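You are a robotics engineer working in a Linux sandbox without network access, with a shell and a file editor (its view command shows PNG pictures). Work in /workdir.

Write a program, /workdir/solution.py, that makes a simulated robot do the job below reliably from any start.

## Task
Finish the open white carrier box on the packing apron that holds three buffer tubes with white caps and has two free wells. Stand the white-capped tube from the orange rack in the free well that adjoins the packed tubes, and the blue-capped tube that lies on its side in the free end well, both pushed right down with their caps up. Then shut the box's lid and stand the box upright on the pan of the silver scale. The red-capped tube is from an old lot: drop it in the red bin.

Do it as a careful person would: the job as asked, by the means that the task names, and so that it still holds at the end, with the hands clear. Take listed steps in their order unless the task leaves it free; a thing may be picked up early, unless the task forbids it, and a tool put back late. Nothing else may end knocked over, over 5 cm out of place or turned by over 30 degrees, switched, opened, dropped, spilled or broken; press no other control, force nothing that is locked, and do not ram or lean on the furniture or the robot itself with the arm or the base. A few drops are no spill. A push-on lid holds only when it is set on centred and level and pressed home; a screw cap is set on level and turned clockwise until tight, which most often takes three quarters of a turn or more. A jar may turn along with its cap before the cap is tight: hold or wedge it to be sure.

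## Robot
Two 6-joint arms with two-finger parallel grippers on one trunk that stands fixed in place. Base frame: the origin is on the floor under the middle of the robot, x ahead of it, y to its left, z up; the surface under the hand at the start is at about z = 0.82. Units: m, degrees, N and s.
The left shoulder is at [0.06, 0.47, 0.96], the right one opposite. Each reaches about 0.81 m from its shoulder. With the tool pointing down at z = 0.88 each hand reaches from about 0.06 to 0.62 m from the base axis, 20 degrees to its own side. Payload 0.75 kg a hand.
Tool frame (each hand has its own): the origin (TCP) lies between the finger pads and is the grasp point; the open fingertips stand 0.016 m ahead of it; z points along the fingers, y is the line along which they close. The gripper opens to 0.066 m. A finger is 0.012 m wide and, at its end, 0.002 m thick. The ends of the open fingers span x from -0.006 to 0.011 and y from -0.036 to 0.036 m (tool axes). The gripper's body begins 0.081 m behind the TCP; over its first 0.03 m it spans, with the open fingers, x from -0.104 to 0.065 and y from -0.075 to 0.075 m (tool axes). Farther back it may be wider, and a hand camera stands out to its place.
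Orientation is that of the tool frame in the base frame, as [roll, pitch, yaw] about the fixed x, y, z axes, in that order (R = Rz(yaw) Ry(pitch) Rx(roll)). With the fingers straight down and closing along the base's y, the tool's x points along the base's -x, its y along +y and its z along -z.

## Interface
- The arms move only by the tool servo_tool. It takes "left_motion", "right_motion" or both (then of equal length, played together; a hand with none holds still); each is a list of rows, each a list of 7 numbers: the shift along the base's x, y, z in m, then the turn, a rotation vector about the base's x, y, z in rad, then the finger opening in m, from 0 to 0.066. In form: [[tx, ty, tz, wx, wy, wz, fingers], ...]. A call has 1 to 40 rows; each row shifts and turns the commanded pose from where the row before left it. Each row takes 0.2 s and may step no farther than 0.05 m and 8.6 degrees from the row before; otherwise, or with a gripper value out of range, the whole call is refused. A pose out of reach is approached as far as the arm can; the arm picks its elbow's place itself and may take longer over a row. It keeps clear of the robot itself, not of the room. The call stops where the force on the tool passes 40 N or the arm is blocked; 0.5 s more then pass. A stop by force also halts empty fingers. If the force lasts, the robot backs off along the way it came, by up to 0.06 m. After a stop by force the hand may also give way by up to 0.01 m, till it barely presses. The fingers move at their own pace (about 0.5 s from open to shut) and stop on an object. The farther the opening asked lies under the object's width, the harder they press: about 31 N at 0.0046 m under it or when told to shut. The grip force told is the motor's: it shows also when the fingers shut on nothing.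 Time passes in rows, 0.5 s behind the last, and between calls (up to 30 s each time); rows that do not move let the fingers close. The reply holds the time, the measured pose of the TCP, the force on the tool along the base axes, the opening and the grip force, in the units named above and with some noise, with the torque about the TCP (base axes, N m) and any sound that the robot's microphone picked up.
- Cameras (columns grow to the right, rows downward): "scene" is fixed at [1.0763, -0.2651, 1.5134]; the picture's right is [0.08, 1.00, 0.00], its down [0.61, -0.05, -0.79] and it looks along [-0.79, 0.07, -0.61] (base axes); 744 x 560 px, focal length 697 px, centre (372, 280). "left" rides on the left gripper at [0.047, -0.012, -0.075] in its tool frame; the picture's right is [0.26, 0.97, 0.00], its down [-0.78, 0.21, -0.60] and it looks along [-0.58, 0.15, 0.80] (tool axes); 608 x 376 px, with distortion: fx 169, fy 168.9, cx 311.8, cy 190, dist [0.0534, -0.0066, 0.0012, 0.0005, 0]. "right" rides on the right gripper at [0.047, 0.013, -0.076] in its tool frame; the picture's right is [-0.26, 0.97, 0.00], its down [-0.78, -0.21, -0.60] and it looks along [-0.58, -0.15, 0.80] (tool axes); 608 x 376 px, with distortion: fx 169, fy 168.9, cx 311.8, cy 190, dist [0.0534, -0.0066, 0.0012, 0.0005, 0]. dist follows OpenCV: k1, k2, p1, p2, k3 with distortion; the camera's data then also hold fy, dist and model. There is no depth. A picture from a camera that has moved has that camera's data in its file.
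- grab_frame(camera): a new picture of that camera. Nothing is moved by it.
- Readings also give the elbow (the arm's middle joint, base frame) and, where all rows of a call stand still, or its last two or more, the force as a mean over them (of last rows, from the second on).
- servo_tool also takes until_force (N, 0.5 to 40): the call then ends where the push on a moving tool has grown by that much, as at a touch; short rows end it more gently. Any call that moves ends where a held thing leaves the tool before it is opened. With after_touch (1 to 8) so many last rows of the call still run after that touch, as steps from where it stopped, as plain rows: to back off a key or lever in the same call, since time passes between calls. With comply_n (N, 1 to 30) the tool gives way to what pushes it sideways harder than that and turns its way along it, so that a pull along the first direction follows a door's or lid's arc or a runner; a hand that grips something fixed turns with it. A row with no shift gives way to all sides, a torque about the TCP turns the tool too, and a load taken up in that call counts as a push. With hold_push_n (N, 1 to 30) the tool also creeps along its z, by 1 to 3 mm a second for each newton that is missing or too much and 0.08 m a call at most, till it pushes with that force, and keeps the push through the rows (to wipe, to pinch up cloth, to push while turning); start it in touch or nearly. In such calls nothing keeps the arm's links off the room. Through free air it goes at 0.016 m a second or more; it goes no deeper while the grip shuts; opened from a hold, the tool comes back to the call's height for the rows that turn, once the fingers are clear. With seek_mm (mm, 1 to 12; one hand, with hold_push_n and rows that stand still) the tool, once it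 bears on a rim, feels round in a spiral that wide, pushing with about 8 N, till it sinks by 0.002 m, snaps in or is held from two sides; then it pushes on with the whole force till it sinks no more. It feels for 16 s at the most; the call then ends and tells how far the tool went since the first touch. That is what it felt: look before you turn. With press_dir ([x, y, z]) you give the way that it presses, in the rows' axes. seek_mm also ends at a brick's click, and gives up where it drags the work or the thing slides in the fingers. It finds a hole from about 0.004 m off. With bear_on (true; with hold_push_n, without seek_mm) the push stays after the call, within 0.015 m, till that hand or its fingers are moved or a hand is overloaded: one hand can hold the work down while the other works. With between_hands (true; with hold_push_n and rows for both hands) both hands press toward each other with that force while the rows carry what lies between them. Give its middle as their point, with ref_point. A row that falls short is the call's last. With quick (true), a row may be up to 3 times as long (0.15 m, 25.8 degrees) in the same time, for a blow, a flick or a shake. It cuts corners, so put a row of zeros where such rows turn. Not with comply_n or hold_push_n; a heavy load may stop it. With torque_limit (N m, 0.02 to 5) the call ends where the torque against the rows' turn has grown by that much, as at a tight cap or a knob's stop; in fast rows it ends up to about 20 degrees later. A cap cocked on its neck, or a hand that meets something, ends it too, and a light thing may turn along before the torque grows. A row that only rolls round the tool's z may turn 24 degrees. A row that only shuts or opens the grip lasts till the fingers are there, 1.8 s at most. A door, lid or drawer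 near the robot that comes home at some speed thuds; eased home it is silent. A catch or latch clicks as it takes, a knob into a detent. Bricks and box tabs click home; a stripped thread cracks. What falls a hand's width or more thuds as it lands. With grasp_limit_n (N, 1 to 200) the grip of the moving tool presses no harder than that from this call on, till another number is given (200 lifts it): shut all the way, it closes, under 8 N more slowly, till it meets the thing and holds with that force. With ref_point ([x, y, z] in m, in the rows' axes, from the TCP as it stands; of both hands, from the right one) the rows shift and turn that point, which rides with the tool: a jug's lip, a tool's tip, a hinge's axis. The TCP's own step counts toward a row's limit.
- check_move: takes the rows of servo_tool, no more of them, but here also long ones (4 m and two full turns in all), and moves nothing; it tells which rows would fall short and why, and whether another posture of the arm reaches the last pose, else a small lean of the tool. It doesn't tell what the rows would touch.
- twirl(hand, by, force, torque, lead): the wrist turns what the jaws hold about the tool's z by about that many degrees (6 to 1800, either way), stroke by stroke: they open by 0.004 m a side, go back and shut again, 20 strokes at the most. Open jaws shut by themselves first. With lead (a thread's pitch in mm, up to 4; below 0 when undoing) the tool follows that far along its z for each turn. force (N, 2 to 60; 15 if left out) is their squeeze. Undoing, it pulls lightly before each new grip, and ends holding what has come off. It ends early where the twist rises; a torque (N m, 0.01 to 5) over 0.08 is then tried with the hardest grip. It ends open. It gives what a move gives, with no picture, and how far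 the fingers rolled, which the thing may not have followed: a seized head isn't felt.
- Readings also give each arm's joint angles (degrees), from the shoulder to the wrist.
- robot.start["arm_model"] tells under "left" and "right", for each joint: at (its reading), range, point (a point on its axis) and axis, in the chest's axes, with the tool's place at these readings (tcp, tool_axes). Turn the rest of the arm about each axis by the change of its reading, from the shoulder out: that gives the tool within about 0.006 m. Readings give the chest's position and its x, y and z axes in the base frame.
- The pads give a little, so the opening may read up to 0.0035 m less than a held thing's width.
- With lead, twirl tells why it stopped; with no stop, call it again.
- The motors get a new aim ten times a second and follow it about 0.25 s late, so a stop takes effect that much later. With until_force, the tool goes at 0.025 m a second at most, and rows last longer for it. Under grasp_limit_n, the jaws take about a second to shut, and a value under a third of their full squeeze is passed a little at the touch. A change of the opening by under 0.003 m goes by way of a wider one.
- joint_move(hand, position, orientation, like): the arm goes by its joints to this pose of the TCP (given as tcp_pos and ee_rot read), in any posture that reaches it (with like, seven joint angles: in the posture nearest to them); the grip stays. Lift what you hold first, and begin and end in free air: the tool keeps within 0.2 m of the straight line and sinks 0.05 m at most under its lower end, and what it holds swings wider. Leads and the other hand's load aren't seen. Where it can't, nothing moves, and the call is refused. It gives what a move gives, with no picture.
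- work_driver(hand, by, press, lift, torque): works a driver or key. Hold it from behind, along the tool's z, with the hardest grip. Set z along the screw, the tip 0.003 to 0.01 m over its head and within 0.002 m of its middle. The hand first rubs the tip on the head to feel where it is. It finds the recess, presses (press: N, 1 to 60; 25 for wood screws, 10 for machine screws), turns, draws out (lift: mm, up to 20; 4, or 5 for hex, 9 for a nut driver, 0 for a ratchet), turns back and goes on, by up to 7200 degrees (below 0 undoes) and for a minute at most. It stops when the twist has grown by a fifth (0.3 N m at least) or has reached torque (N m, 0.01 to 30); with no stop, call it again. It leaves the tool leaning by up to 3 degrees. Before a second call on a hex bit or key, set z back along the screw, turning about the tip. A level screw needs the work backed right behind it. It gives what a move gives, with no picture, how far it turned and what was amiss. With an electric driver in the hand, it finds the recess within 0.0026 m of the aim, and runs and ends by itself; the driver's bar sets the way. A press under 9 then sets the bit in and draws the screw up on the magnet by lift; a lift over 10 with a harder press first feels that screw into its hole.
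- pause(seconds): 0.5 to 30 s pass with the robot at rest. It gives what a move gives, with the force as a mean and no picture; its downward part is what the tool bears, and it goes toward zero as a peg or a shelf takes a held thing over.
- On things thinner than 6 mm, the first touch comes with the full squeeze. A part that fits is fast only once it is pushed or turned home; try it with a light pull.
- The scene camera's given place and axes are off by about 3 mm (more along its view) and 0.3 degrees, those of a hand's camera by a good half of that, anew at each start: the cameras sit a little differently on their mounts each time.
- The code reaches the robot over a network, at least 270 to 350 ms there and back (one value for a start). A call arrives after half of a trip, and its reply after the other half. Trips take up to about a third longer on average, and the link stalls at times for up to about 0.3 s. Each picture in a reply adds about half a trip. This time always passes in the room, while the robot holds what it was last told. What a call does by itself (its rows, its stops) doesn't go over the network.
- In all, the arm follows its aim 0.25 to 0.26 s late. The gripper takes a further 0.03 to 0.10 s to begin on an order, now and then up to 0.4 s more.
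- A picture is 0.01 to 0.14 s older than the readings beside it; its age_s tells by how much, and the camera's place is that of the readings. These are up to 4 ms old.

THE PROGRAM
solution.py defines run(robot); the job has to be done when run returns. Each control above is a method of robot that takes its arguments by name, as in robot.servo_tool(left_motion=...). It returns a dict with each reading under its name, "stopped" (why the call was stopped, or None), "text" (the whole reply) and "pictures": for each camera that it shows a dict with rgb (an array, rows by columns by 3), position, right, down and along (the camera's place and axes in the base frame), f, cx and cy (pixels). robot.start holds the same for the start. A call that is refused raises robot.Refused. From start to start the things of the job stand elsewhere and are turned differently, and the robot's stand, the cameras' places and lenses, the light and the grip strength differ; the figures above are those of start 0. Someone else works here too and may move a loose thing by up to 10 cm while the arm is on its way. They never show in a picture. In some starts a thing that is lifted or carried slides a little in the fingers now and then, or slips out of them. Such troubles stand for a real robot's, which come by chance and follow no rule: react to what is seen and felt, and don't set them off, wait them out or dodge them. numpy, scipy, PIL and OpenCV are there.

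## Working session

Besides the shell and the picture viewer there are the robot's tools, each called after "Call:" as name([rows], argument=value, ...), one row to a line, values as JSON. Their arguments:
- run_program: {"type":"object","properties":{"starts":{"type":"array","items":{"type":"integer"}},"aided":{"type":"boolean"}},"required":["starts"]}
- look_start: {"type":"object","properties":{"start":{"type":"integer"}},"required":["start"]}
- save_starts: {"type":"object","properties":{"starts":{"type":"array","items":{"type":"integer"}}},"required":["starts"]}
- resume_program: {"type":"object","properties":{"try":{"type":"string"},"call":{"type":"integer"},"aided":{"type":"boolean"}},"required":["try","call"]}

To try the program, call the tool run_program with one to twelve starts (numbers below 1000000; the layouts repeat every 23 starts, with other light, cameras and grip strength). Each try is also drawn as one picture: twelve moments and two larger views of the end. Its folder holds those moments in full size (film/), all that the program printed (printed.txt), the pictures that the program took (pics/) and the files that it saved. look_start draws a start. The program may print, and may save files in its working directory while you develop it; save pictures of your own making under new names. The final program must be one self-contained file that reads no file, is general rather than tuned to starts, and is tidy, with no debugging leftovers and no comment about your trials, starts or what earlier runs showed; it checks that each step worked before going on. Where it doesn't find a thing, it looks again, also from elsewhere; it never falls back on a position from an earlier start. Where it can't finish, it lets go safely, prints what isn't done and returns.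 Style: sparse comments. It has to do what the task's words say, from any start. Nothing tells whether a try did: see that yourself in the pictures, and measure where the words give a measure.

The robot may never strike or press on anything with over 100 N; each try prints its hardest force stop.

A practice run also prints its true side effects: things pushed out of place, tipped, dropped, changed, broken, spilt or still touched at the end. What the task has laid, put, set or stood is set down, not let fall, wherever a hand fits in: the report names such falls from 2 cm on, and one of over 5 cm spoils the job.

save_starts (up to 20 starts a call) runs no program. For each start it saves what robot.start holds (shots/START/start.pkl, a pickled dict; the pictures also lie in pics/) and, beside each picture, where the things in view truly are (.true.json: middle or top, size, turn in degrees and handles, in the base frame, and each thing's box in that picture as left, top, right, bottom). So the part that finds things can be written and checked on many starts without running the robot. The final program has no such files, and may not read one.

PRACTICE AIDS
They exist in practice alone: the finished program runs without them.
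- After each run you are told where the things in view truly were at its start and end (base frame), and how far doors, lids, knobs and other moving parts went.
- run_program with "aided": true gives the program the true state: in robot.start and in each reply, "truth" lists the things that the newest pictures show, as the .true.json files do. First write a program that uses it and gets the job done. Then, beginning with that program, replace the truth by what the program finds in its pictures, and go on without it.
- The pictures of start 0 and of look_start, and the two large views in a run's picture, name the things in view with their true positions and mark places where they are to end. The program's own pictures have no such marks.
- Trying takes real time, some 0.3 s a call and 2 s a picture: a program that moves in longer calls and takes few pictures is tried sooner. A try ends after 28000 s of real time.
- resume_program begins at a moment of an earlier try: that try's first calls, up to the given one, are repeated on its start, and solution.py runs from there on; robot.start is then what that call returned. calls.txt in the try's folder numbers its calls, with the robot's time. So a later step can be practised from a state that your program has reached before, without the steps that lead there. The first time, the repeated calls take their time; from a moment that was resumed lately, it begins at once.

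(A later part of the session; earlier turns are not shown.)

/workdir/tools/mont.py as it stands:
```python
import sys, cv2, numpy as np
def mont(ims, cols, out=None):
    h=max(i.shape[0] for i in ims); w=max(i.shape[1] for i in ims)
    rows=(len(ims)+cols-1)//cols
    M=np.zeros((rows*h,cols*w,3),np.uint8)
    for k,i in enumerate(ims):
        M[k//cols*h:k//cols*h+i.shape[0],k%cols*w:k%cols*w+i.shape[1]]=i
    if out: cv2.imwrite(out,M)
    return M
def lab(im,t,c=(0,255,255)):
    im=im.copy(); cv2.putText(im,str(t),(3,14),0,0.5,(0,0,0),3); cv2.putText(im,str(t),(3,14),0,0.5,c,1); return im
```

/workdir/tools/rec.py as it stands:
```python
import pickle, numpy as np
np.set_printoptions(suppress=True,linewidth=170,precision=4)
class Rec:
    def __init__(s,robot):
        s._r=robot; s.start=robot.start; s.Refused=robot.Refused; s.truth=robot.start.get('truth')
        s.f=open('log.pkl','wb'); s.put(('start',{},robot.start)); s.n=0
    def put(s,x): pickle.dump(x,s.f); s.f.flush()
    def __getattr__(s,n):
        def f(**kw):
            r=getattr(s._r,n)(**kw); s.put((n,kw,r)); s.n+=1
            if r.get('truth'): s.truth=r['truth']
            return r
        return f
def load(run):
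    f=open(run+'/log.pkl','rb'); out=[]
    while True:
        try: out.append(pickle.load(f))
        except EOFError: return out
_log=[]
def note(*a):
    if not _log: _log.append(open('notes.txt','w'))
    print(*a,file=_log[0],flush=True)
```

```bash
cd /workdir && sed -n '/STEP stand the blue/,/STEP drop/p' runs/034_start135/notes.txt | cut -c1-220 | head -120
```

```text
STEP stand the blue-capped tube in its well 49 176.7
    route l 0 0.021 [0.026 0.095]
  see 51 s rack 0.64/0.64 n134 [-1.2 -0.3 -1.0 -0.0 -0.3 -0.1]  
  see 51 s scale 0.62/0.62 n128 [0.0 -0.6 0.1 0.0 -0.1 -0.1]  
  see 51 s box 0.72/0.68 n177 [1.9 1.8 2.1 -0.2 -0.0 -0.7]  
HUNT 51 s blue-capped tube 0.63 (0.435 0.158 -80) | 0.48 (0.435 0.157 -2) | 0.47 (0.435 0.160 -124) | 0.46 (0.434 0.160 88)
PLAN look there 2.04 ['left', '']
    route l 0.02 0.009 [0.095 0.049]
HUNT 53 l blue-capped tube 0.79 (0.436 0.157 -84) | 0.69 (0.434 0.157 -85) | 0.36 (0.437 0.157 89) | 0.31 (0.437 0.158 -61)
  see 53 l blue 0.72/0.72 n88 [0.2 -0.1 -0.0 0.1 0.1 -0.0]  
PLAN take the blue-capped tube 1.39 ['left', 'h96 l14', '']
    route l 0.02 0.004 [0.048 0.042]
  see 55 l blue 0.78/0.77 n88 [0.1 -0.4 -1.2 -0.9 0.2 0.0]  
  see 57 l blue 0.73/0.73 n88 [0.4 0.1 -0.1 -0.1 0.0 -0.0]  
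  see 59 l rack 0.31/0.31 n107 [1.3 0.5 1.4 0.1 -0.1 -0.2]  REJECT
  see 59 l blue 0.63/0.63 n88 [0.0 -0.0 -0.2 0.1 0.0 -0.0]  
    miss l [0.9 -0.6 5.4] 
    miss l [-0.2 0.2 -0.0] 
gripped 0.0112 [3.1 -2.6 13.4]
  see 64 l rack 0.38/0.37 n111 [2.3 1.0 1.3 0.1 -0.2 -0.3]  REJECT
  see 64 l blue 0.70/0.70 n52 [0.1 -0.1 -0.5 -0.4 -0.3 0.0]  
held [3.4 -0.0 13.5] 74.11180242358213
PLAN put the blue-capped tube in 0.43 [20]
    route l 0.065 0.004 [0.015 0.015]
  see 66 l box 0.64/0.63 n41 [0.4 0.1 -0.1 0.1 0.3 -0.2]  
  see 66 l box 0.66/0.66 n42 [1.2 0.9 -0.3 -0.1 0.2 -0.6]  
  see 66 l box 0.66/0.66 n42 [1.2 0.9 -0.3 -0.1 0.2 -0.6]  
  together [0.24 0.23 0.23]
  see 66 l blue 0.74/0.73 n53 [0.4 -0.1 -0.2 0.0 -0.5 0.0]  
tip [0.5 1.2 90.2] [-8.  -6.5] held [3.5 -0.0 13.8] [([0.398, 0.3, 0.932], 15, 34.0)] [([0.399, 0.33, 0.845], 0, -91.0), ([0.416, 0.33, 0.883], 120.1, None)]
  see 68 l box 0.56/0.55 n139 [0.2 -0.9 1.0 -0.0 -0.0 0.5]  
  see 68 l box 0.56/0.56 n139 [0.4 -0.7 1.0 0.0 -0.1 0.8]  
  see 68 l box 0.56/0.56 n139 [0.4 -0.7 1.0 0.0 -0.1 0.8]  
  together [0.16 0.13 0.13]
  see 68 l blue 0.81/0.81 n53 [0.0 0.0 0.0 -0.0 -0.5 0.0]  
tip [0.5 0.5 65.0] [-7.7 -6.4] held [3.5 -0.0 13.8] [([0.398, 0.299, 0.907], 14, 34.0)] [([0.399, 0.33, 0.845], 0, -91.0), ([0.416, 0.33, 0.883], 120.1, None)]
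PLAN watch the box 1.86 ['', 60, 37, 135, 0.26]
    route r 0 0.004 [0.095 0.039]
  see 70 r box 0.66/0.65 n163 [-1.4 0.4 -0.2 -0.0 0.2 -0.2]  
  see 73 r box 0.62/0.62 n146 [0.2 -0.1 -0.5 0.0 -0.1 -0.1]  
  see 73 l box 0.61/0.61 n155 [-0.0 -0.2 0.1 -0.1 0.0 0.2]  
  see 73 r box 0.62/0.62 n146 [0.2 -0.3 -0.4 -0.0 -0.1 -0.3]  
  see 73 l box 0.61/0.61 n155 [-0.2 0.1 0.2 -0.1 0.0 0.4]  
  see 73 l box 0.61/0.61 n155 [-0.0 -0.2 0.1 -0.1 0.0 0.3]  
  see 73 r box 0.62/0.62 n146 [0.1 -0.1 -0.4 -0.0 -0.1 -0.3]  
  together [0.44 0.41 0.41]
  see 73 r blue 0.66/0.65 n38 [-5.1 0.1 1.0 0.3 0.0 -0.0] wide 
  see 73 l blue 0.61/0.60 n51 [0.7 -0.3 -0.5 -1.0 0.7 0.0]  
tip [-4.1 -2.6 59.7] [-7.  -5.2] held [4.3 -0.2 9.7] [([0.398, 0.298, 0.903], 14, 34.0)] [([0.399, 0.33, 0.845], 0, -91.0), ([0.416, 0.33, 0.883], 120.1, None)]
  see 76 r box 0.67/0.67 n145 [0.1 0.1 -0.1 -0.1 0.1 -0.1]  
  see 76 l box 0.61/0.60 n146 [-0.2 0.4 0.1 0.1 0.1 0.2]  
  see 76 r box 0.68/0.68 n145 [0.1 0.2 -0.2 -0.1 0.1 -0.2]  
  see 76 l box 0.61/0.60 n146 [-0.3 0.3 0.1 0.1 0.1 0.3]  
  see 76 l box 0.61/0.61 n146 [-0.1 0.5 0.0 0.1 0.1 0.2]  
  see 76 r box 0.68/0.68 n144 [0.1 -0.1 -0.3 -0.1 0.1 -0.3]  
  together [0.5  0.46 0.46]
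  see 76 r blue 0.68/0.67 n35 [-3.9 0.1 1.7 0.0 0.8 0.0] wide 
  see 76 l blue 0.57/0.56 n48 [-0.2 -0.3 -0.8 -0.0 -0.7 0.0]  
tip [-3.9 -1.7 60.9] [-7.1 -5.9] held [4.6 -0.4 5.6] [([0.402, 0.301, 0.904], 14, 35.0)] [([0.399, 0.33, 0.845], 0, -91.0), ([0.416, 0.33, 0.883], 120.1, None)]
  see 79 r box 0.67/0.67 n135 [-0.1 0.0 -0.1 -0.1 0.1 -0.1]  
  see 79 l box 0.58/0.57 n146 [0.2 -0.2 0.4 -0.1 -0.2 0.1]  
  see 79 r box 0.67/0.67 n135 [-0.0 -0.1 -0.1 -0.1 0.1 -0.2]  
  see 79 l box 0.58/0.57 n146 [0.1 -0.3 0.4 -0.1 -0.2 0.1]  
  see 79 l box 0.58/0.57 n146 [0.1 -0.3 0.4 -0.1 -0.2 -0.0]  
  see 79 r box 0.67/0.67 n135 [0.0 -0.0 -0.1 -0.1 0.1 -0.1]  
  together [0.46 0.42 0.42]
  see 79 r blue 0.63/0.62 n35 [-0.2 0.1 0.4 0.2 1.0 0.0]  
  see 79 l blue 0.59/0.59 n48 [-0.2 -0.2 -0.4 0.1 -0.7 0.0]  
tip [-0.3 0.6 59.2] [-7.1 -6.6] held [4.6 -0.5 5.2] [([0.406, 0.303, 0.902], 15, 35.0)] [([0.399, 0.33, 0.845], 0, -91.0), ([0.417, 0.33, 0.883], 124.2, None)]
  see 82 r box 0.40/0.40 n107 [0.5 0.1 0.2 -0.0 -0.1 -0.1]  
  see 82 l box 0.34/0.19 n147 [2.8 -2.0 3.5 0.1 -0.1 -0.7]  REJECT
  see 82 r box 0.42/0.42 n106 [0.3 0.9 -0.1 0.0 -0.1 -1.4]  
  see 82 l box 0.39/0.28 n150 [3.6 -1.5 3.2 -0.2 -0.2 0.1]  REJECT
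  see 82 l box 0.39/0.31 n147 [5.3 0.4 2.6 0.6 -0.1 0.8]  REJECT
  see 82 r box 0.42/0.42 n106 [0.3 0.9 -0.1 0.0 -0.1 -1.4]  
  together [ 0.01 -0.01 -0.01]
  see 82 r blue 0.63/0.62 n36 [-0.3 -0.3 -0.5 -0.1 0.3 -0.0]  
  see 82 l blue 0.62/0.62 n38 [0.1 -0.1 -0.1 0.2 0.0 0.0]  
tip [2.0 -0.4 49.7] [-7.7 -6.2] held [4.7 -0.6 5.3] [([0.408, 0.302, 0.893], 15, 35.0)] [([0.403, 0.33, 0.847], 9, -91.0), ([0.429, 0.329, 0.876], 150.0, None)]
    miss l [0.1 -1.1 3.0] 
    miss l [-0.4 -0.1 -1.0] 
    miss l [-0.1 -0.6 2.0] 
    miss l [-0.4 0.3 -1.2] 
  see 89 r box 0.32/0.32 n90 [0.7 -0.2 -0.1 0.0 -0.1 -0.1]  REJECT
  see 89 l box 0.38/0.20 n150 [1.9 -1.5 5.5 -0.2 -1.0 0.5]  REJECT
  see 89 r box 0.36/0.35 n85 [0.8 3.1 0.5 -0.1 -0.0 0.3]  REJECT
  see 89 l box 0.34/0.20 n151 [5.3 -0.3 5.0 -0.1 -0.4 -1.0]  REJECT
  see 89 l box 0.34/0.20 n151 [5.3 -0.3 5.0 -0.1 -0.4 -1.0]  REJECT
  see 89 r box 0.36/0.35 n85 [0.8 3.1 0.5 -0.1 -0.0 0.3]  REJECT
  together [ 0.   -0.04 -0.04]
TROUBLE Lost('the box is not where it was') 89
PLAN look there inf ['right', '']
PLAN look there inf ['right', '']
PLAN look there 3.57 ['right', '']
    route l 0 0.012 [0.029 0.095]
    route r 0 0.004 [0.07  0.027]
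  see 92 r scale 0.63/0.60 n114 [6.3 -0.8 0.6 0.4 -0.0 -0.8]  
HUNT 92 r box 0.14 (0.454 -0.032 6) | 0.13 (0.447 -0.032 2) | 0.09 (0.413 -0.022 90) | 0.09 (0.483 -0.031 112)
PLAN look there inf ['right', '']
PLAN look there 21.64 ['right', '']
PLAN look there 0.92 ['right', '']
    route r 0 0.011 [0.026 0.095]
  see 94 r scale 0.67/0.67 n115 [-1.9 3.1 -0.1 0.2 0.2 0.3]  
HUNT 94 r box 0.54 (0.404 0.352 12) | 0.46 (0.403 0.351 -168) | 0.39 (0.406 0.356 -167) | 0.17 (0.398 0.376 -168)
PLAN look there inf ['right', '']
PLAN look there 3.25 ['right', '']
    route r 0 0.055 [0.095 0.095]
  see 96 r rack 0.71/0.71 n130 [-2.8 -1.4 -1.0 -0.2 -0.1 0.4]  
HUNT 96 r box 0.29 (0.502 -0.060 174) | 0.14 (0.616 -0.340 172) | 0.12 (0.671 -0.304 134) | 0.10 (0.617 -0.341 -3)
PLAN look there 3.28 ['right', '']
    route r 0 0.015 [0.095 0.055]
HUNT 98 r box 0.12 (0.522 -0.065 176) | 0.08 (0.520 -0.105 175) | 0.08 (0.494 -0.067 175) | 0.07 (0.495 -0.063 176)
PLAN look there 0.42 ['right', '']
    route r 0 0.020 [0.056 0.095]
  see 100 r rack 0.33/0.33 n126 [0.2 -1.4 -2.0 -0.1 -0.1 0.1]  REJECT
HUNT 100 r box 0.08 (0.340 -0.023 -90) | 0.03 (0.467 -0.061 -36) | 0.03 (0.392 0.039 -180) | -0.02 (0.388 0.036 -128)
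PLAN look there 2.88 ['right', '']
    route r 0 0.053 [0.095 0.095]
  see 102 r rack 0.68/0.67 n134 [-1.9 -3.3 -1.2 0.0 -0.2 0.4]  
HUNT 102 r box 0.08 (0.666 0.040 175) | 0.07 (0.662 0.056 174) | 0.05 (0.666 0.104 170) | 0.03 (0.614 -0.600 129)
```

```bash
cd /workdir && ls runs/034_start135/tr | grep -a "^07[0-9]" | head -40; cat tools/tracing.py; cat tools/replay.py; cat tools/env.py
```

```text
070_087_r_box.jpg
073_088_r_box.jpg
073_089_l_box.jpg
073_090_r_box.jpg
073_091_l_box.jpg
073_092_l_box.jpg
073_093_r_box.jpg
073_094_r_blue.jpg
073_095_l_blue.jpg
076_096_r_box.jpg
076_097_l_box.jpg
076_098_r_box.jpg
076_099_l_box.jpg
076_100_l_box.jpg
076_101_r_box.jpg
076_102_r_blue.jpg
076_103_l_blue.jpg
079_104_r_box.jpg
079_105_l_box.jpg
079_106_r_box.jpg
079_107_l_box.jpg
079_108_l_box.jpg
079_109_r_box.jpg
079_110_r_blue.jpg
079_111_l_blue.jpg
# development only: appended to the program
import sys; sys.path.insert(0,'/workdir/tools')
from rec import Rec,note
from mont import lab
import os
_n=[0]
def fmt(d): return '[%s]'%' '.join('%.1f'%x for x in np.asarray(d)*np.r_[[1e3]*3,[57.3]*3][:len(d)])
def TRACE(rig,view,name,shape,found,least):
    k=getattr(rig.robot,'n',0); _n[0]+=1
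    note('  see',k,view.camera[0],name.split('-')[0],'%.2f/%.2f'%(found.score,found.merit),'n%d'%found.seen,fmt(found.revision[2]),'wide' if np.ndim(found.loose) else '','' if found.merit>least else 'REJECT')
    import pickle
    with open('seen.pkl','ab') as f: pickle.dump((k,view.camera,name,found.merit,(view.pose.p,view.pose.R),(found.pose.p,found.pose.R),np.packbits(view.free)),f)
    rows,at,_,_=in_picture(view,found.pose,shape(found.pose.inv@view.pose.p))
    if not len(at): return
    c=(at.min(0)+at.max(0))/2; half=(at.max(0)-at.min(0)).max()/2+14; size=360; s=size/(2*half)
    M=np.array([[s,0,size/2-s*c[0]],[0,s,size/2-s*c[1]]])
    im=cv2.warpAffine(np.ascontiguousarray(view.rgb[...,::-1]),M,(size,size),flags=cv2.INTER_CUBIC)
    for u in at: cv2.circle(im,tuple(np.round((M@[*u,1])*16).astype(int)),16,(0,160,0) if found.merit>least else (0,0,255),-1,cv2.LINE_AA,4)
    os.makedirs('tr',exist_ok=True)
    cv2.imwrite('tr/%03d_%03d_%s_%s.jpg'%(k,_n[0],view.camera[0],name.split('-')[0].replace(' ','')),lab(im,'%d %s %s %.2f'%(k,view.camera[0],name,found.merit)))
def tlist(T): return T['things'] if isinstance(T,dict) else T
def MISS(arm,miss): note('    miss',arm.side[0],fmt(miss),arm.rig.state['stopped'] or '')
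def TRUTH(rig,name,near=None):
    T=[t for t in tlist(getattr(rig.robot,'truth',None) or []) if t['name'].startswith(name)]
    if near is not None and T: T=[min(T,key=lambda t:norm(np.array(t.get('centre',t.get('top')))-near))]
    return [(t.get('centre',t.get('top')),t.get('tilt',t.get('now')),t.get('yaw')) for t in T]
def PLAN(what,cost,choice): note('PLAN',what,'%.2f'%cost,[getattr(c,'side',None) or (np.round(c,2).tolist() if np.ndim(c)==0 and not isinstance(c,Pose) else ('h%.0f l%.0f'%(heading(c[:,2]),angle(c[:,2],-Z)) if np.ndim(c)==2 else '')) for c in choice])
def STATE(job):
    b=job.world.pose('box').p
    return TRUTH(job,'carrier',b)+TRUTH(job,'box lid',b)
def STOP(arm): note('STOPPED',arm.side,arm.rig.robot.n,arm.rig.state['stopped'],arm.width,arm.value('ft_force'),arm.rig.state.get('heard'))
def ROUTE(arm,lift,spare,ends): note('    route',arm.side[0],lift,'%.3f'%spare,np.round(ends,3))
def HUNT(rig,view,name,fits):
    k=rig.robot.n; _n[0]+=1
    note('HUNT',k,view.camera[0],name,' | '.join('%.2f%s (%.3f %.3f %.0f)'%(f.merit,'c%.2f'%f.caps if hasattr(f,'caps') else '',*f.pose.p[:2],heading(f.pose.R[:,2 if name in CAPS else 0])) for f in fits[:4]))
    im=np.ascontiguousarray(view.rgb[...,::-1]); shape=rig.bare_shape(name)
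    for f,c in list(zip(fits,((0,160,0),(255,0,0),(0,0,255))))[::-1]:
        for u in in_picture(view,f.pose,shape(f.pose.inv@view.pose.p))[1]: cv2.circle(im,tuple(np.round(u*16).astype(int)),8,c,-1,cv2.LINE_AA,4)
    os.makedirs('hunt',exist_ok=True)
    cv2.imwrite('hunt/%03d_%03d_%s_%s.jpg'%(k,_n[0],view.camera[0],name.split('-')[0].replace(' ','')),lab(im,'%d %s %s'%(k,name,' '.join('%.2f'%f.merit for f in fits[:3]))))
    with open('hunts.pkl','ab') as f: pickle.dump((k,view.camera,name,(view.pose.p,view.pose.R),np.packbits(view.free)),f)
import pickle
RECORD=Rec
WATCH_FOLD=False
def FOLDING(job,arm,key):
    tool=job.world.between(arm.side,BOX)[0]
    tip=min((tool@(FINGERTIP+s*arm.width/2*Y) for s in (-1,1)),key=lambda p:p[0])
    if WATCH_FOLD: job.robot.grab_frame(camera=arm.side)
    note('FOLDING',np.round(key,1),fmt(tip),STATE(job) if WATCH_FOLD else '',job.state.get('heard') or '')
"""python tools/replay.py RUN lo hi : replays a run's log through the current solution.py and prints the joint servoing."""
import sys,os,tempfile; sys.path.insert(0,'/workdir/tools')
from rec import load
import numpy as np
run=os.path.abspath(sys.argv[1]); lo,hi=int(sys.argv[2]),int(sys.argv[3]); L=load(run)
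src=open(sys.argv[4] if len(sys.argv)>4 else '/workdir/solution.py').read()
os.chdir(tempfile.mkdtemp()); G={}; exec(compile(src,'s','exec'),G)
class End(BaseException): pass
class R:
    start=L[0][2]; Refused=Exception; n=0
    def __getattr__(s,name):
        def f(**kw):
            R.n+=1
            if R.n>hi: raise End
            assert L[R.n][0]==name,(R.n,name,L[R.n][0]); return L[R.n][2]
        return f
old=G['Arm'].follow; D=np.degrees; np.set_printoptions(precision=2,suppress=True,linewidth=200)
def follow(self,path,opening=None,free=True,**o):
    q0=self.q.copy(); st=self.play.state.copy(); J=self.chain.jacobian(path[-1]); rest=self.play.lead(J,0)
    r=old(self,path,opening,free,**o)
    if R.n>=lo: print(R.n,self.side[0],len(path),'want',D(path[-1]-q0)[:4],'err',D(self.q-path[-1])[:4],'play',D(st[:4]),'rest',D(rest[:4]),'dz %.1f'%(J[2]@(self.q-path[-1])*1e3))
    return r
G['Arm'].follow=follow
G['TRACE']=G['HUNT']=lambda *a:None
try: G['run'](R())
except End: pass
import sys,glob,pickle,json,time; sys.path.insert(0,'/workdir/tools')
from rec import load
from mont import mont,lab
for _f in sorted(glob.glob('/workdir/parts/*.py')): exec(compile(open(_f).read(),_f,'exec'))
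def start(i): return pickle.load(open(f'/workdir/shots/{i}/start.pkl','rb'))
def readpose(s,h): return Pose(s[h+'_tcp_pos'],Rotation.from_euler('xyz',s[h+'_ee_rot'],degrees=True).as_matrix())
def frames(run):
    L=load(run); st=L[0][2]; out=[]
    for k,(n,kw,r) in enumerate(L):
        if 'left_tcp_pos' in r: st=r
        if n=='grab_frame': out.append((k,kw['camera'],r['pictures'][kw['camera']],st,r.get('truth')))
    return out
def bgr(v): return np.ascontiguousarray(v.rgb[...,::-1])
def overlay(v,items,k=4,pad=25,size=None):
    """items: (shape,pose,colour)"""
    pts=[(in_picture(v,p,s(p.inv@v.pose.p))[1],c) for s,p,c in items]
    allp=np.vstack([p for p,c in pts]+[np.zeros((0,2))])
    if not len(allp): allp=np.array([[300,180.]])
    c=(allp.min(0)+allp.max(0))/2; half=(allp.max(0)-allp.min(0)).max()/2+pad
    size=size or 480; k=size/(2*half)
    M=np.array([[k,0,size/2-k*c[0]],[0,k,size/2-k*c[1]]])
    im=cv2.warpAffine(bgr(v),M,(size,size),flags=cv2.INTER_CUBIC)
    for p,col in pts:
        for u in p: cv2.circle(im,tuple(np.round((M@[*u,1])*16).astype(int)),20,col,-1,cv2.LINE_AA,4)
    return im
def tlist(T): return T['things'] if isinstance(T,dict) else T
def truebox(T):
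    t=[t for t in tlist(T) if t['name']=='carrier box' and abs(t['foot_top_z'][0]-.826)>.002 and t['centre'][0]<.52][0]
    return flat(*t['centre'][:2],t['foot_top_z'][0],t['yaw']+90)
def rect(v,P,z,w,h,k=3000,grid=True):
    xs=(np.arange(int(w*k))+.5)/k-w/2; ys=(np.arange(int(h*k))+.5)/k-h/2
    g=np.stack(np.meshgrid(xs,-ys),-1); g=np.dstack([g,np.full(g.shape[:2],z)])
    px=v.project(P@g).astype(np.float32)
    im=cv2.remap(bgr(v),px,None,cv2.INTER_CUBIC)
    if grid:
      for i in range(-10,11):
        for j in range(-10,11):
            cv2.circle(im,(int((w/2+i*.01)*k),int((h/2+j*.01)*k)),1 if i and j else 2,(255,0,0),-1)
    return im
def moved(shape,P):
    def f(eye):
        r=shape(P.inv@eye).copy(); r[:,:3]=P@r[:,:3]; r[:,3:6]=r[:,3:6]@P.R.T; r[:,6:9]=r[:,6:9]@P.R.T; return r
    return f
def world_shape(by):
    S=[moved(box_shape(),flat(.4,by,.82,0)),moved(box_shape(0),flat(.55,by-.08,.826,0)),moved(rack_shape,flat(.6453,by-.2448,.82,86)),moved(scale_shape,flat(.35,by-.26,.82,0))]
    return lambda eye: np.vstack([s(eye) for s in S])
def carried(cov,source,target):
    A=carrier(source,target); return A@cov@A.T
def seen(run):
    f=open(run+'/seen.pkl','rb'); out=[]
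    while True:
        try: out.append(pickle.load(f))
        except EOFError: return out
def pics(run):
    L=load(run); P={}
    for k,(n,kw,r) in enumerate(L):
        for c,p in (r.get('pictures') or {}).items(): P[k,c+' camera']=p
    return P
def seen_views(run,pat,least=-9):
    P=pics(run)
    for k,cam,name,merit,vp,fp,free in seen(run):
        if pat in name and merit>least:
            ks=[j for j in range(k,max(k-4,-1),-1) if (j,cam) in P]
            if not ks: continue
            V=View(P[ks[0],cam]); V.pose=Pose(*vp); V.camera=cam; V.free=np.unpackbits(free)[:V.height*V.width].reshape(V.height,V.width)
            yield k,V,name,merit,Pose(*fp)
```

```bash
cd /workdir && cat parts/b_zshapes.py parts/b_view.py; python tools/tr.py 034_start135 blue 68 82 450
```

```text
# ---------------------------------------------------------------- the things
# The carrier's frame: origin under its middle, x toward the hinge, y toward the packed end.

BENCH = 0.82
THINGS = RACK, SCALE, BIN, BOX, SPARE, WHITE_TUBE, BLUE_TUBE, RED_TUBE = (
    "rack", "scale", "bin", "box", "spare box", "white-capped tube", "blue-capped tube", "red-capped tube")
BOX_X, BOX_Y, BOX_TOP, CARD = 11 * MM, 40 * MM, 51 * MM, 0.6 * MM
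PITCH, WELL_FLOOR, WELL_MOUTH = 15 * MM, 2 * MM, 32.5 * MM
LID, FLAP = 22 * MM, 11 * MM
TUBE, CAP, CAP_R, BODY_R = 47 * MM, 9 * MM, 6.5 * MM, 5.25 * MM
STRIPE = (28.7 * MM, 1.8 * MM, 32.8 * MM)


def lid_axes(lid):
    a = np.radians(lid)
    return np.array([-np.cos(a), 0, np.sin(a)]), np.array([-np.sin(a), 0, -np.cos(a)])


def box_plates(lid):
    a, b, h = BOX_X - CARD / 2, BOX_Y - CARD / 2, BOX_TOP
    out, inward = lid_axes(lid)
    hinge = np.array([BOX_X, -b, h])
    return [(np.array([-a, -b, 0]), 2 * b * Y, h * Z), (np.array([a, -b, 0]), 2 * b * Y, h * Z),
            (np.array([-a, -b, 0]), 2 * a * X, h * Z), (np.array([-a, b, 0]), 2 * a * X, h * Z),
            (hinge, 2 * b * Y, LID * out), (hinge + LID * out, 2 * b * Y, FLAP * inward)]


def cap_rings(tubes):
    return [ring((0, (2 - i) * PITCH, WELL_FLOOR + TUBE), 6.2 * MM, -1, 14) for i in range(tubes)]


def box_shape(tubes, lid=120.0):
    a, b, h, c = BOX_X, BOX_Y, BOX_TOP, CARD
    level, thick, reach = STRIPE
    rim = [segment((c - a, c - b, h), (c - a, b - c, h), -X)]
    rim += [segment((c - a, s * (b - c), h), (a - c, s * (b - c), h), s * Y, step=1.5 * MM) for s in (-1, 1)]
    stripe = [segment((-a, -reach, level + s * thick / 2), (-a, reach, level + s * thick / 2), -s * Z, BLUE, 0.7)
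              for s in (-1, 1)]
    stripe += [segment((-a, s * reach, level - thick / 3), (-a, s * reach, level + thick / 3), -s * Y, BLUE, 2.5)
               for s in (-1, 1)]

    def shape(eye):
        front, back, ends = eye[0] < -a, eye[0] > a, [eye[1] < -b, eye[1] > b]
        parts = rim + cap_rings(tubes) if lid > 45 else []
        if eye[0] < -a - 0.25 * norm(eye - level * Z):
            parts += stripe
        for sx, side in ((-1, front), (1, back)):
            if side:
                parts.append(segment((sx * a, -b, 0), (sx * a, b, 0), weight=0.6))
            for sy, end in zip((-1, 1), ends):
                if side or end:
                    parts.append(segment((sx * a, sy * b, 0), (sx * a, sy * b, h), weight=0.7))
        for sy, end in zip((-1, 1), ends):
            if end:
                parts.append(segment((-a, sy * b, 0), (a, sy * b, 0), weight=0.6))
        out, _ = lid_axes(lid)
        corners = [np.array([a, s * b, h]) for s in (-1, 1)]
        parts += [segment(p, p + LID * out, weight=0.4) for p in corners]
        parts.append(segment(corners[0] + LID * out, corners[1] + LID * out, weight=0.4))
        if lid <= 45 or back:
            parts.append(segment(*corners, weight=0.4))
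        return clear_of_plates(np.vstack(parts), eye, box_plates(lid))

    return shape


FEET = np.array([(x, y, 0) for x in (-14, 14) for y in (-58, 58)]) * MM


def spare_shape(eye):
    """The other box, by the black fixture that it stands in."""
    parts, wall = [segment((-BOX_X, -BOX_Y, BOX_TOP), (-BOX_X, BOX_Y, BOX_TOP), weight=0.5)], 0.021 * Z
    for out, along, inner in ((21.5 * MM * X, 66.5 * MM * Y, BOX_X * X), (66.5 * MM * Y, 21.5 * MM * X, BOX_Y * Y)):
        for s in (-1, 1):
            near = (eye - s * out) @ (s * out) > 0
            middle, side = s * out - 0.006 * Z * near, (BOX_X, BOX_Y, 0) - inner
            parts.append(segment(middle - along, middle + along, s * out + (eye - middle) * near, step=5 * MM))
            if near:
                parts.append(segment(s * inner + wall - side, s * inner + wall + side, Z, weight=1.5))
    parts.append(segment((0.022, -BOX_Y, 0.07), (0.022, BOX_Y, 0.07), weight=0.3))
    parts += [segment((s * BOX_X, t * BOX_Y, 0.022), (s * BOX_X, t * BOX_Y, BOX_TOP), weight=0.5)
              for s in (-1, 1) for t in (-1, 1)]
    return clear_of_plates(np.vstack(parts), eye, box_plates(120)[:5])


# A tube's frame: origin in the middle of its cap, z away from its tip. The label's blue band goes only part way round.
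TIP, BAND = (CAP / 2 - TUBE) * Z, -28.8 * MM * Z


def tube_shape(channel=None, upright=False):
    """The cap's colour is in the channel; a white cap that stands upright is brightest on top."""
    look = {} if channel is None else {"channel": channel}

    def shape(eye):
        across = unit(eye * (1, 1, 0))
        side, parts = np.cross(Z, across), []
        for radius, low, high, cap in ((BODY_R, TIP, -CAP / 2 * Z, False), (CAP_R, -CAP / 2 * Z, CAP / 2 * Z, True)):
            near = min(radius / norm(eye[:2]), 0.9)
            for s in (-1, 1):
                out = radius * (near * across + s * np.sqrt(1 - near ** 2) * side)
                parts.append(segment(out + low, out + high, -out if cap and look else None,
                                     step=(1.2 if cap else 2) * MM, **(look if cap else {})))
        lit = upright and not look and unit(eye)[2] > 0.25
        for radius, level, up in ((BODY_R, TIP[2], -1), (CAP_R, -CAP / 2, -1), (CAP_R, CAP / 2, 1)):
            cap = radius == CAP_R
            if lit and up > 0:
                parts.append(ring(level * Z, 6.2 * MM, -1, 24))
                continue
            rows = ring(level * Z, radius, n=24, **(look if cap else {}))
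            rows[:, 6:9] = -up * Z * bool(cap and look)
            far = (eye[2] - level) * up > 0 and (up > 0 or not cap)
            parts.append(rows[rows[:, :3] @ across / radius * (-1 if far else 1) > 0.3])
        for s in (-1, 1):
            rows = ring(BAND + s * 1.1 * MM * Z, BODY_R, n=24, channel=BLUE, due=0.25)
            rows[:, 6:9] = -s * Z
            parts.append(rows[rows[:, :3] @ across > 0.4 * BODY_R])
        return np.vstack(parts)

    return shape


RACK_X, RACK_Y, RACK_TOP = 68 * MM, 29 * MM, 22 * MM
RACK_HOLES = np.array([(26 * MM * i, 13 * MM * j, RACK_TOP) for i in range(-2, 3) for j in (-1, 1)])


def rack_shape(eye):
    parts = [ring(hole, 6.3 * MM, 1, 8, weight=0.7) for hole in RACK_HOLES]
    for out, along in ((RACK_X * X, RACK_Y * Y), (RACK_Y * Y, RACK_X * X)):
        for out in (out, -out):
            level = 0 * Z if (eye - out) @ out > 0 else RACK_TOP * Z
            parts.append(segment(out - along + level, out + along + level, -out - (eye - level) * (level[2] == 0),
                                 ORANGE, step=5 * MM))
    return np.vstack(parts)


# The scale's frame: x away from its display.
SCALE_X, SCALE_Y, SCALE_TOP, PAN = 77 * MM, 69.5 * MM, 18 * MM, np.array([18, 0, 18]) * MM


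def scale_shape(_eye):
    r, up = 19 * MM, SCALE_TOP * Z
    parts = [ring(up + np.array([-58, -45, 2]) * MM, 9 * MM, 1, 12)]
    for s in (-1, 1):
        parts += [segment(up + (r - SCALE_X, s * SCALE_Y, 0), up + (SCALE_X - r, s * SCALE_Y, 0), step=6 * MM),
                  segment(up + (s * SCALE_X, r - SCALE_Y, 0), up + (s * SCALE_X, SCALE_Y - r, 0), step=6 * MM),
                  segment(up + (-0.058 + s * 0.012, -0.03, 0), up + (-0.058 + s * 0.012, 0.03, 0), step=6 * MM),
                  segment(up + (-0.07, s * 0.03, 0), up + (-0.046, s * 0.03, 0), step=6 * MM)]
        for t in (-1, 1):
            arc = ring(up + (s * (SCALE_X - r), t * (SCALE_Y - r), 0), r, n=20)
            parts.append(arc[(s * arc[:, 4] > 0.1) & (-t * arc[:, 3] > 0.1)])
    return np.vstack(parts)


# The bin's frame: y away from its low end.
BIN_CORNERS = MM * np.array([(i * x, j * y, z) for x, y, z in ((46, 65, 0), (48.5, 67.5, 68))
                             for i in (-1, 1) for j in (-1, 1)])


def bin_shape(eye):
    middle = BIN_CORNERS.mean(0)
    sight = (BIN_CORNERS - eye) @ aligning(Z, middle - eye)
    outline = BIN_CORNERS[cv2.convexHull((sight[:, :2] / sight[:, 2:]).astype(np.float32), returnPoints=False)[:, 0]]
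    return np.vstack([segment(a, b, 2 * middle - a - b, RED, step=7 * MM)
                      for a, b in zip(outline, np.roll(outline, 1, 0)) if min(a[2], b[2]) == 0 or max(a[1], b[1]) > 0])


# Sections of a finger, from its tip back: the tool's z, the least and the greatest x, the thickness.
FINGER = np.array([[16, -2, 8.5, 2], [-20, -10, 19, 12], [-52, -17, 30, 19], [-60, -16, 26, 19]]) * MM


def finger_corners(width, side):
    return np.array([(x, side * (width / 2 + t), z)
                     for z, low, high, thick in FINGER for x in (low, high) for t in (0, thick)])


def finger_points(width):
    points = []
    for z in np.linspace(FINGER[0, 0], -0.08, 13):
        low, high, thick = (np.interp(-z, -FINGER[:, 0], column) for column in FINGER.T[1:])
        across = np.linspace(low, high, int((high - low) / 0.009) + 2)
        points += [(x, side * (width / 2 + t), z) for x in across for side in (-1, 1) for t in (0, thick)]
    return np.array(points)


def finger_shape(width):
    parts = []
    for s in (-1, 1):
        low, high, low_back, high_back = np.array(
            [(-1.3, 0, 16), (8.3, 0, 16), (-11.1, 2.4 * s, -14), (14.4, 13.6 * s, -14)]) * MM + s * width / 2 * Y
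        parts += [segment(low, high, Z - s * Y, step=1.4 * MM), segment(low, low_back, -X - s * Y, step=3.2 * MM),
                  segment(high, high_back, X, step=3.2 * MM)]
    return lambda eye: np.vstack(parts)


def block_points(low, high, step=0.02):
    axes = [np.linspace(a, b, int((b - a) / step) + 2) for a, b in zip(low, high)]
    return np.stack(np.meshgrid(*axes), -1).reshape(-1, 3)


HAND_PARTS = [block_points(np.array(low) * MM, np.array(high) * MM) for low, high in (
    ((-22, -75, -125), (30, 75, -81)), ((35, -24, -100), (65, 24, -75)),
    ((-104, -23, -125), (-25, 23, -81)), ((-35, -35, -235), (35, 35, -130)))]
HAND_BODY = np.vstack(HAND_PARTS)


# ---------------------------------------------------------------- pictures

GREY, BLUE, RED, ORANGE = range(4)


def tints(image):
    """Each colour's logarithm, less what is usual for grey of that brightness in the picture."""
    logs, bright = np.log(image + 25), image.mean(axis=2)
    logs -= logs.mean(axis=2, keepdims=True)
    greyish, levels = np.ptp(logs, axis=2) < 0.33, np.linspace(15, 255, 17)
    groups = [logs[greyish & (np.abs(bright - level) < 8)] for level in levels]
    usual = np.array([(level, *np.median(group, axis=0)) for level, group in zip(levels, groups) if len(group) > 200])
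    return logs - np.dstack([np.interp(bright, usual[:, 0], usual[:, i]) for i in (1, 2, 3)]).astype(np.float32)


class View:
    """A picture with its camera; `pose` may be corrected once something known is seen."""

    def __init__(self, picture):
        self.rgb = np.asarray(picture["rgb"])
        self.height, self.width = self.rgb.shape[:2]
        axes = np.array([picture["right"], picture["down"], picture["along"]]).T
        self.pose = Pose(picture["position"], Rotation.from_matrix(axes).as_matrix())
        self.f = np.array([picture["f"], picture.get("fy", picture["f"])])
        self.centre = np.array([picture["cx"], picture["cy"]]) - 0.5
        self.dist = np.array(picture.get("dist", np.zeros(5)), float)
        self.free = np.ones((self.height, self.width), np.uint8)
        image = cv2.GaussianBlur(self.rgb.astype(np.float32), (0, 0), 0.6)
        grey = np.log(image.mean(axis=2) + 25)
        r, g, b = cv2.split(tints(image))
        self.channels = [grey, np.maximum(2 * b - r - g, -0.06), r - g - np.abs(g - b), (r + g) / 2 - b]
        self.glare = cv2.erode(image.min(axis=2), np.ones((3, 3), np.uint8)) > 248
        steepest = [np.percentile(np.hypot(*np.gradient(g)), 99) for g in (grey, cv2.GaussianBlur(grey, (0, 0), 2))]
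        self.softness = np.clip(2 / np.sqrt(max((steepest[0] / steepest[1]) ** 2 - 1, 0.1)), 1, 1.7)
        self._slopes = {}

    def project(self, points, pose=None):
        c = (pose or self.pose).inv @ points
        xy = c[..., :2] / np.maximum(c[..., 2:], 1e-4)
        x, y = xy[..., 0], xy[..., 1]
        r2 = np.minimum(x * x + y * y, 5.5)
        k1, k2, p1, p2, k3 = self.dist
        bent = xy * (1 + r2 * (k1 + r2 * (k2 + r2 * k3)))[..., None]
        x, y = np.clip(x, -2.4, 2.4), np.clip(y, -2.4, 2.4)
        bent += np.stack([2 * p1 * x * y + p2 * (r2 + 2 * x * x), p1 * (r2 + 2 * y * y) + 2 * p2 * x * y], -1)
        return np.clip(bent * self.f + self.centre, -3000, 3000)

    def ray(self, pixels):
        pixels = np.asarray(pixels, float)
        xy = ((pixels - self.centre) / self.f).reshape(-1, 1, 2)
        xy = cv2.undistortPoints(xy, np.eye(3), self.dist).reshape(pixels.shape)
        return unit(np.concatenate([xy, np.ones_like(xy[..., :1])], -1) @ self.pose.R.T)

    def onto(self, pixels, z):
        ray = self.ray(pixels)
        return self.pose.p + ray * (z - self.pose.p[2]) / np.minimum(ray[..., 2:], -1e-3)

    def sees(self, pixels, margin=2):
        u, v = np.round(pixels[..., 0]).astype(int), np.round(pixels[..., 1]).astype(int)
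        inside = (u >= margin) & (u < self.width - margin) & (v >= margin) & (v < self.height - margin)
        return inside & (self.free[np.clip(v, 0, self.height - 1), np.clip(u, 0, self.width - 1)] > 0)

    def patches(self, channel, size, contrast):
        """Marks the patches under a size that stand out in a channel; the darker ones if the contrast is negative."""
        image = cv2.GaussianBlur(self.channels[channel], (0, 0), 1) * np.sign(contrast)
        return cv2.morphologyEx(image, cv2.MORPH_TOPHAT, np.ones((size, size), np.uint8)) > abs(contrast)

    def contrast(self, places, radius, channel, sign=1, rank=-2):
        """By how much each place stands out from a level circle around it; from all but a sample of it, by default."""
        image = cv2.GaussianBlur(self.channels[channel], (0, 0), 0.7) * sign
        around = self.project(places[:, None] + ring(0 * Z, radius, n=12)[:, :3])
        rivals = np.sort(np.where(self.sees(around, 0), sample(image, around), -9))[:, rank]
        return sample(image, self.project(places[:, None]))[:, 0] - rivals

    def slopes(self, blur):
        """Each channel's slope, scaled toward unit length where it is strong."""
        if blur not in self._slopes:
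            soft = [cv2.GaussianBlur(c, (0, 0), blur) for c in self.channels]
            slope = np.array([np.dstack([cv2.Sobel(c, -1, 1, 0), cv2.Sobel(c, -1, 0, 1)]) / 8 for c in soft])
            size = np.linalg.norm(slope, axis=-1, keepdims=True)
            self._slopes[blur] = slope / (size + 0.02 / blur) * self.free[..., None]
        return self._slopes[blur]


def cover(mask, pixels, value, margin):
    hull = cv2.convexHull(np.round(pixels).astype(np.int32))
    cv2.fillConvexPoly(mask, hull, value)
    cv2.polylines(mask, [hull], True, value, 2 * margin + 1)


def sample(image, pixels, method=cv2.INTER_LINEAR):
    pixels = np.asarray(pixels, np.float32)
    grid = pixels.reshape(-1, pixels.shape[-2] if pixels.ndim > 1 else 1, 2)
    out = cv2.remap(image, grid, None, method, borderMode=cv2.BORDER_REPLICATE)
    return out.reshape(pixels.shape[:-1] + image.shape[2:])
```

View /workdir/v/a.png

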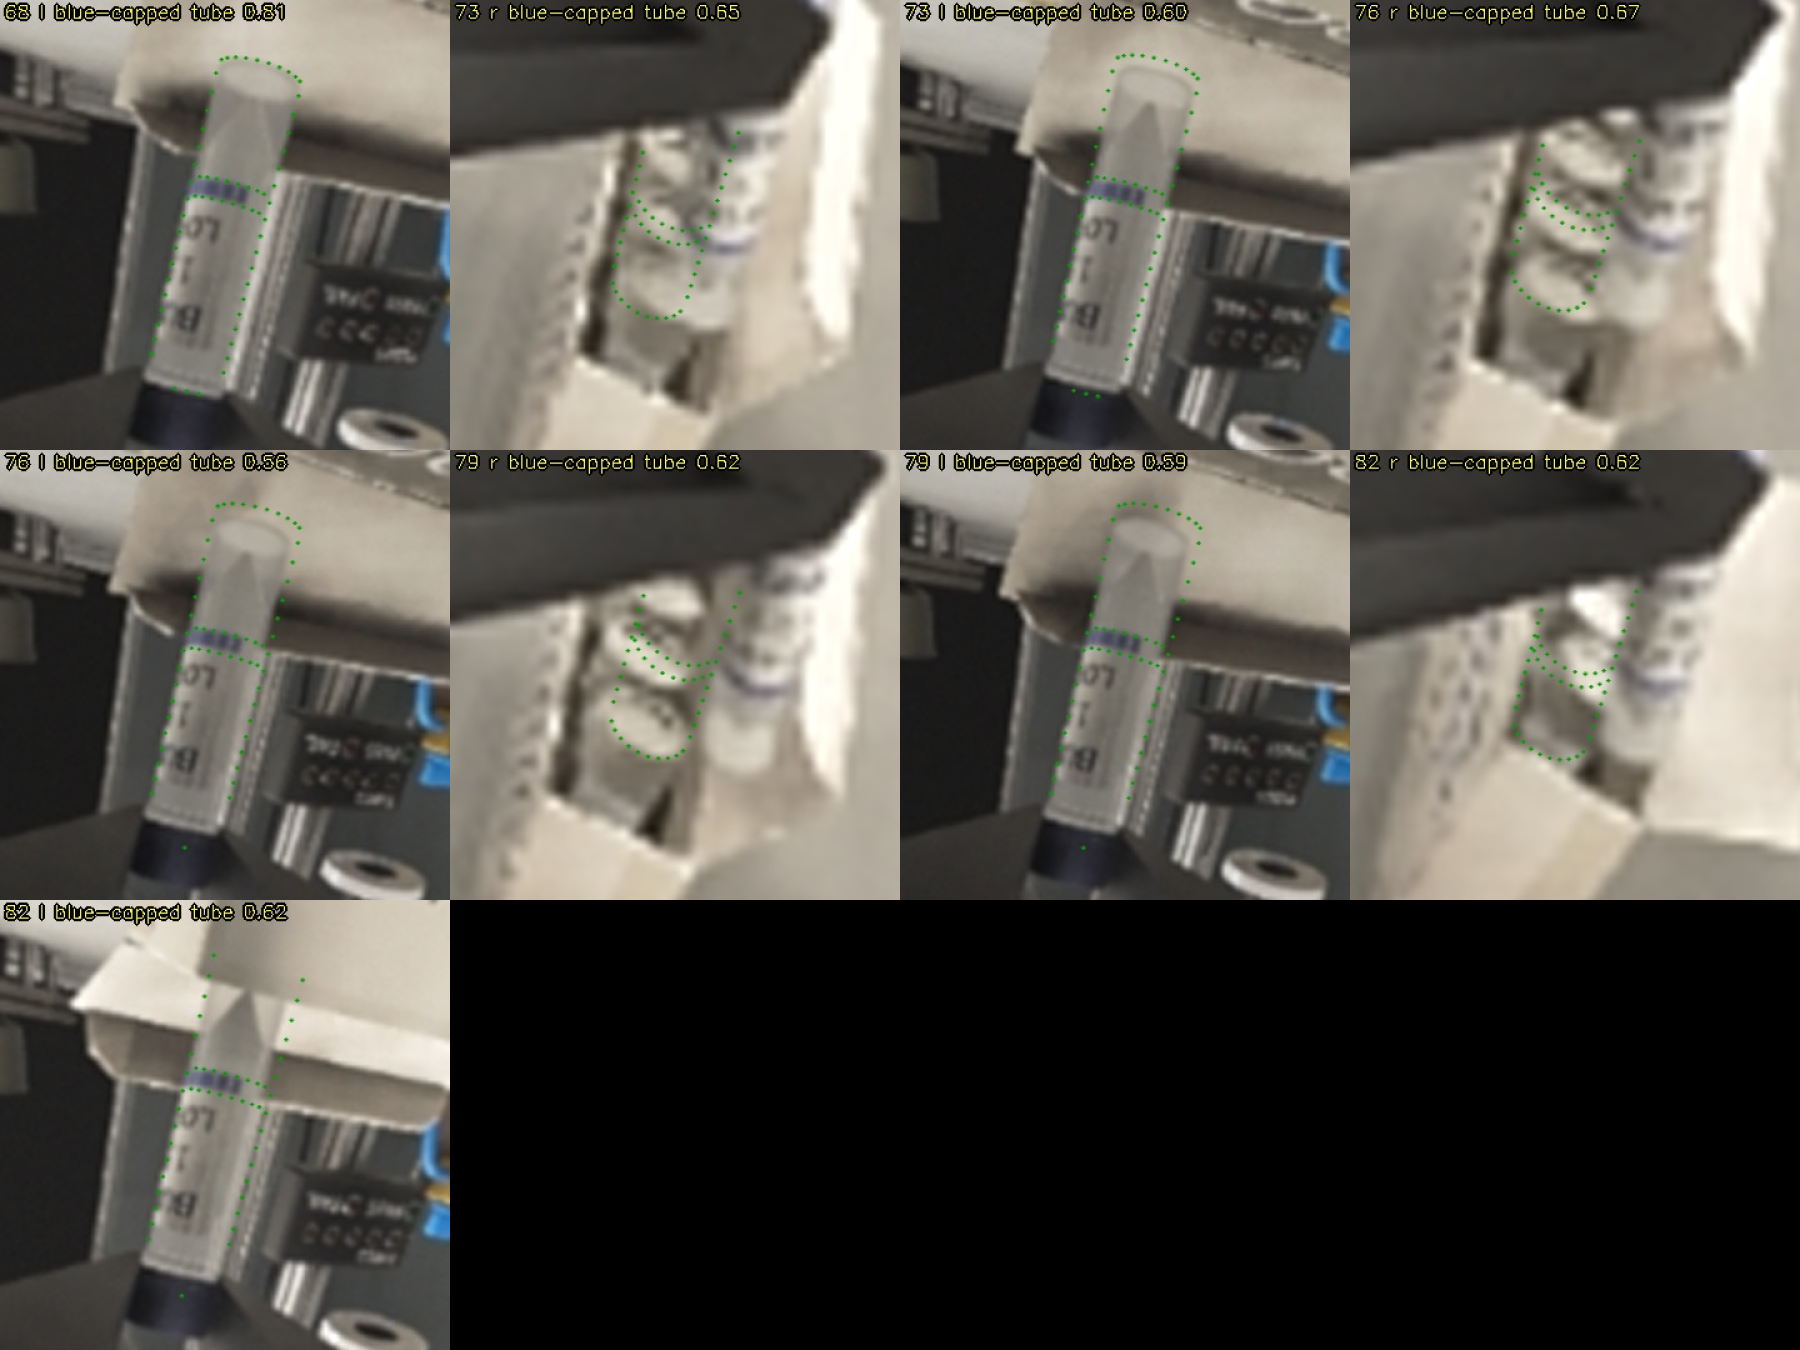

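```bash
cd /workdir && for d in runs/02[5-9]* runs/03[0-4]*; do [ -f $d/notes.txt ] || continue; awk -v d=${d#runs/} '/PLAN watch/{w=$0} /^IN after/{w=""} w!="" && /see .* (blue|white) .*wide/{print d, $0, "||", w}' $d/notes.txt; done | cut -c1-170; echo; grep -ah "PLAN watch" runs/03[24]*/notes.txt runs/02[89]*/notes.txt runs/030*/notes.txt | sed 's/.*\[.., //' | sort | uniq -c | sort -rn | head -20
```

```text
027_start51   see 364 l blue 0.59/0.59 n47 [-1.9 -0.1 -0.0 0.1 -2.0 -0.0] wide  || PLAN watch the box 0.46 ['', -80, 50, -135, 0.16]
027_start51   see 413 l blue 0.61/0.60 n57 [0.6 -0.0 -3.5 -0.3 0.2 -0.0] wide  || PLAN watch the box 0.46 ['', -80, 50, -135, 0.16]
032_start101   see 70 l blue 0.60/0.60 n42 [-2.4 -0.1 -0.4 -0.7 -1.7 -0.0] wide  || PLAN watch the box 0.50 ['', -80, 50, -135, 0.16]
032_start103   see 117 l blue 0.53/0.53 n42 [-2.2 -0.0 -0.3 -0.4 -2.0 -0.0] wide  || PLAN watch the box 0.63 ['', -80, 50, -135, 0.16]
032_start107   see 68 l blue 0.63/0.63 n42 [-1.4 -0.1 -0.1 0.2 -2.1 -0.0] wide  || PLAN watch the box 0.54 ['', -80, 50, -135, 0.16]
032_start108   see 70 l blue 0.65/0.64 n43 [-4.2 0.0 -2.3 0.4 -2.7 -0.0] wide  || PLAN watch the box 0.46 ['', -80, 50, -135, 0.16]
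034_start135   see 73 r blue 0.66/0.65 n38 [-5.1 0.1 1.0 0.3 0.0 -0.0] wide  || PLAN watch the box 1.86 ['', 60, 37, 135, 0.26]
034_start135   see 76 r blue 0.68/0.67 n35 [-3.9 0.1 1.7 0.0 0.8 0.0] wide  || PLAN watch the box 1.86 ['', 60, 37, 135, 0.26]
034_start158   see 28 r white 0.70/0.69 n42 [-3.5 -0.1 -0.6 -0.0 -4.1 -0.0] wide  || PLAN watch the box 1.67 ['', 80, 37, 135, 0.26]

     15 -80, 50, -135, 0.16]
     12 -100, 50, -135, 0.16]
      3 80, 37, 180, 0.26]
      3 80, 37, 135, 0.26]
      2 60, 37, 135, 0.26]
      2 -80, 50, 180, 0.2]
      2 -100, 50, 180, 0.16]
      2 -100, 50, 135, 0.2]
      1 -80, 50, -135, 0.2]
```

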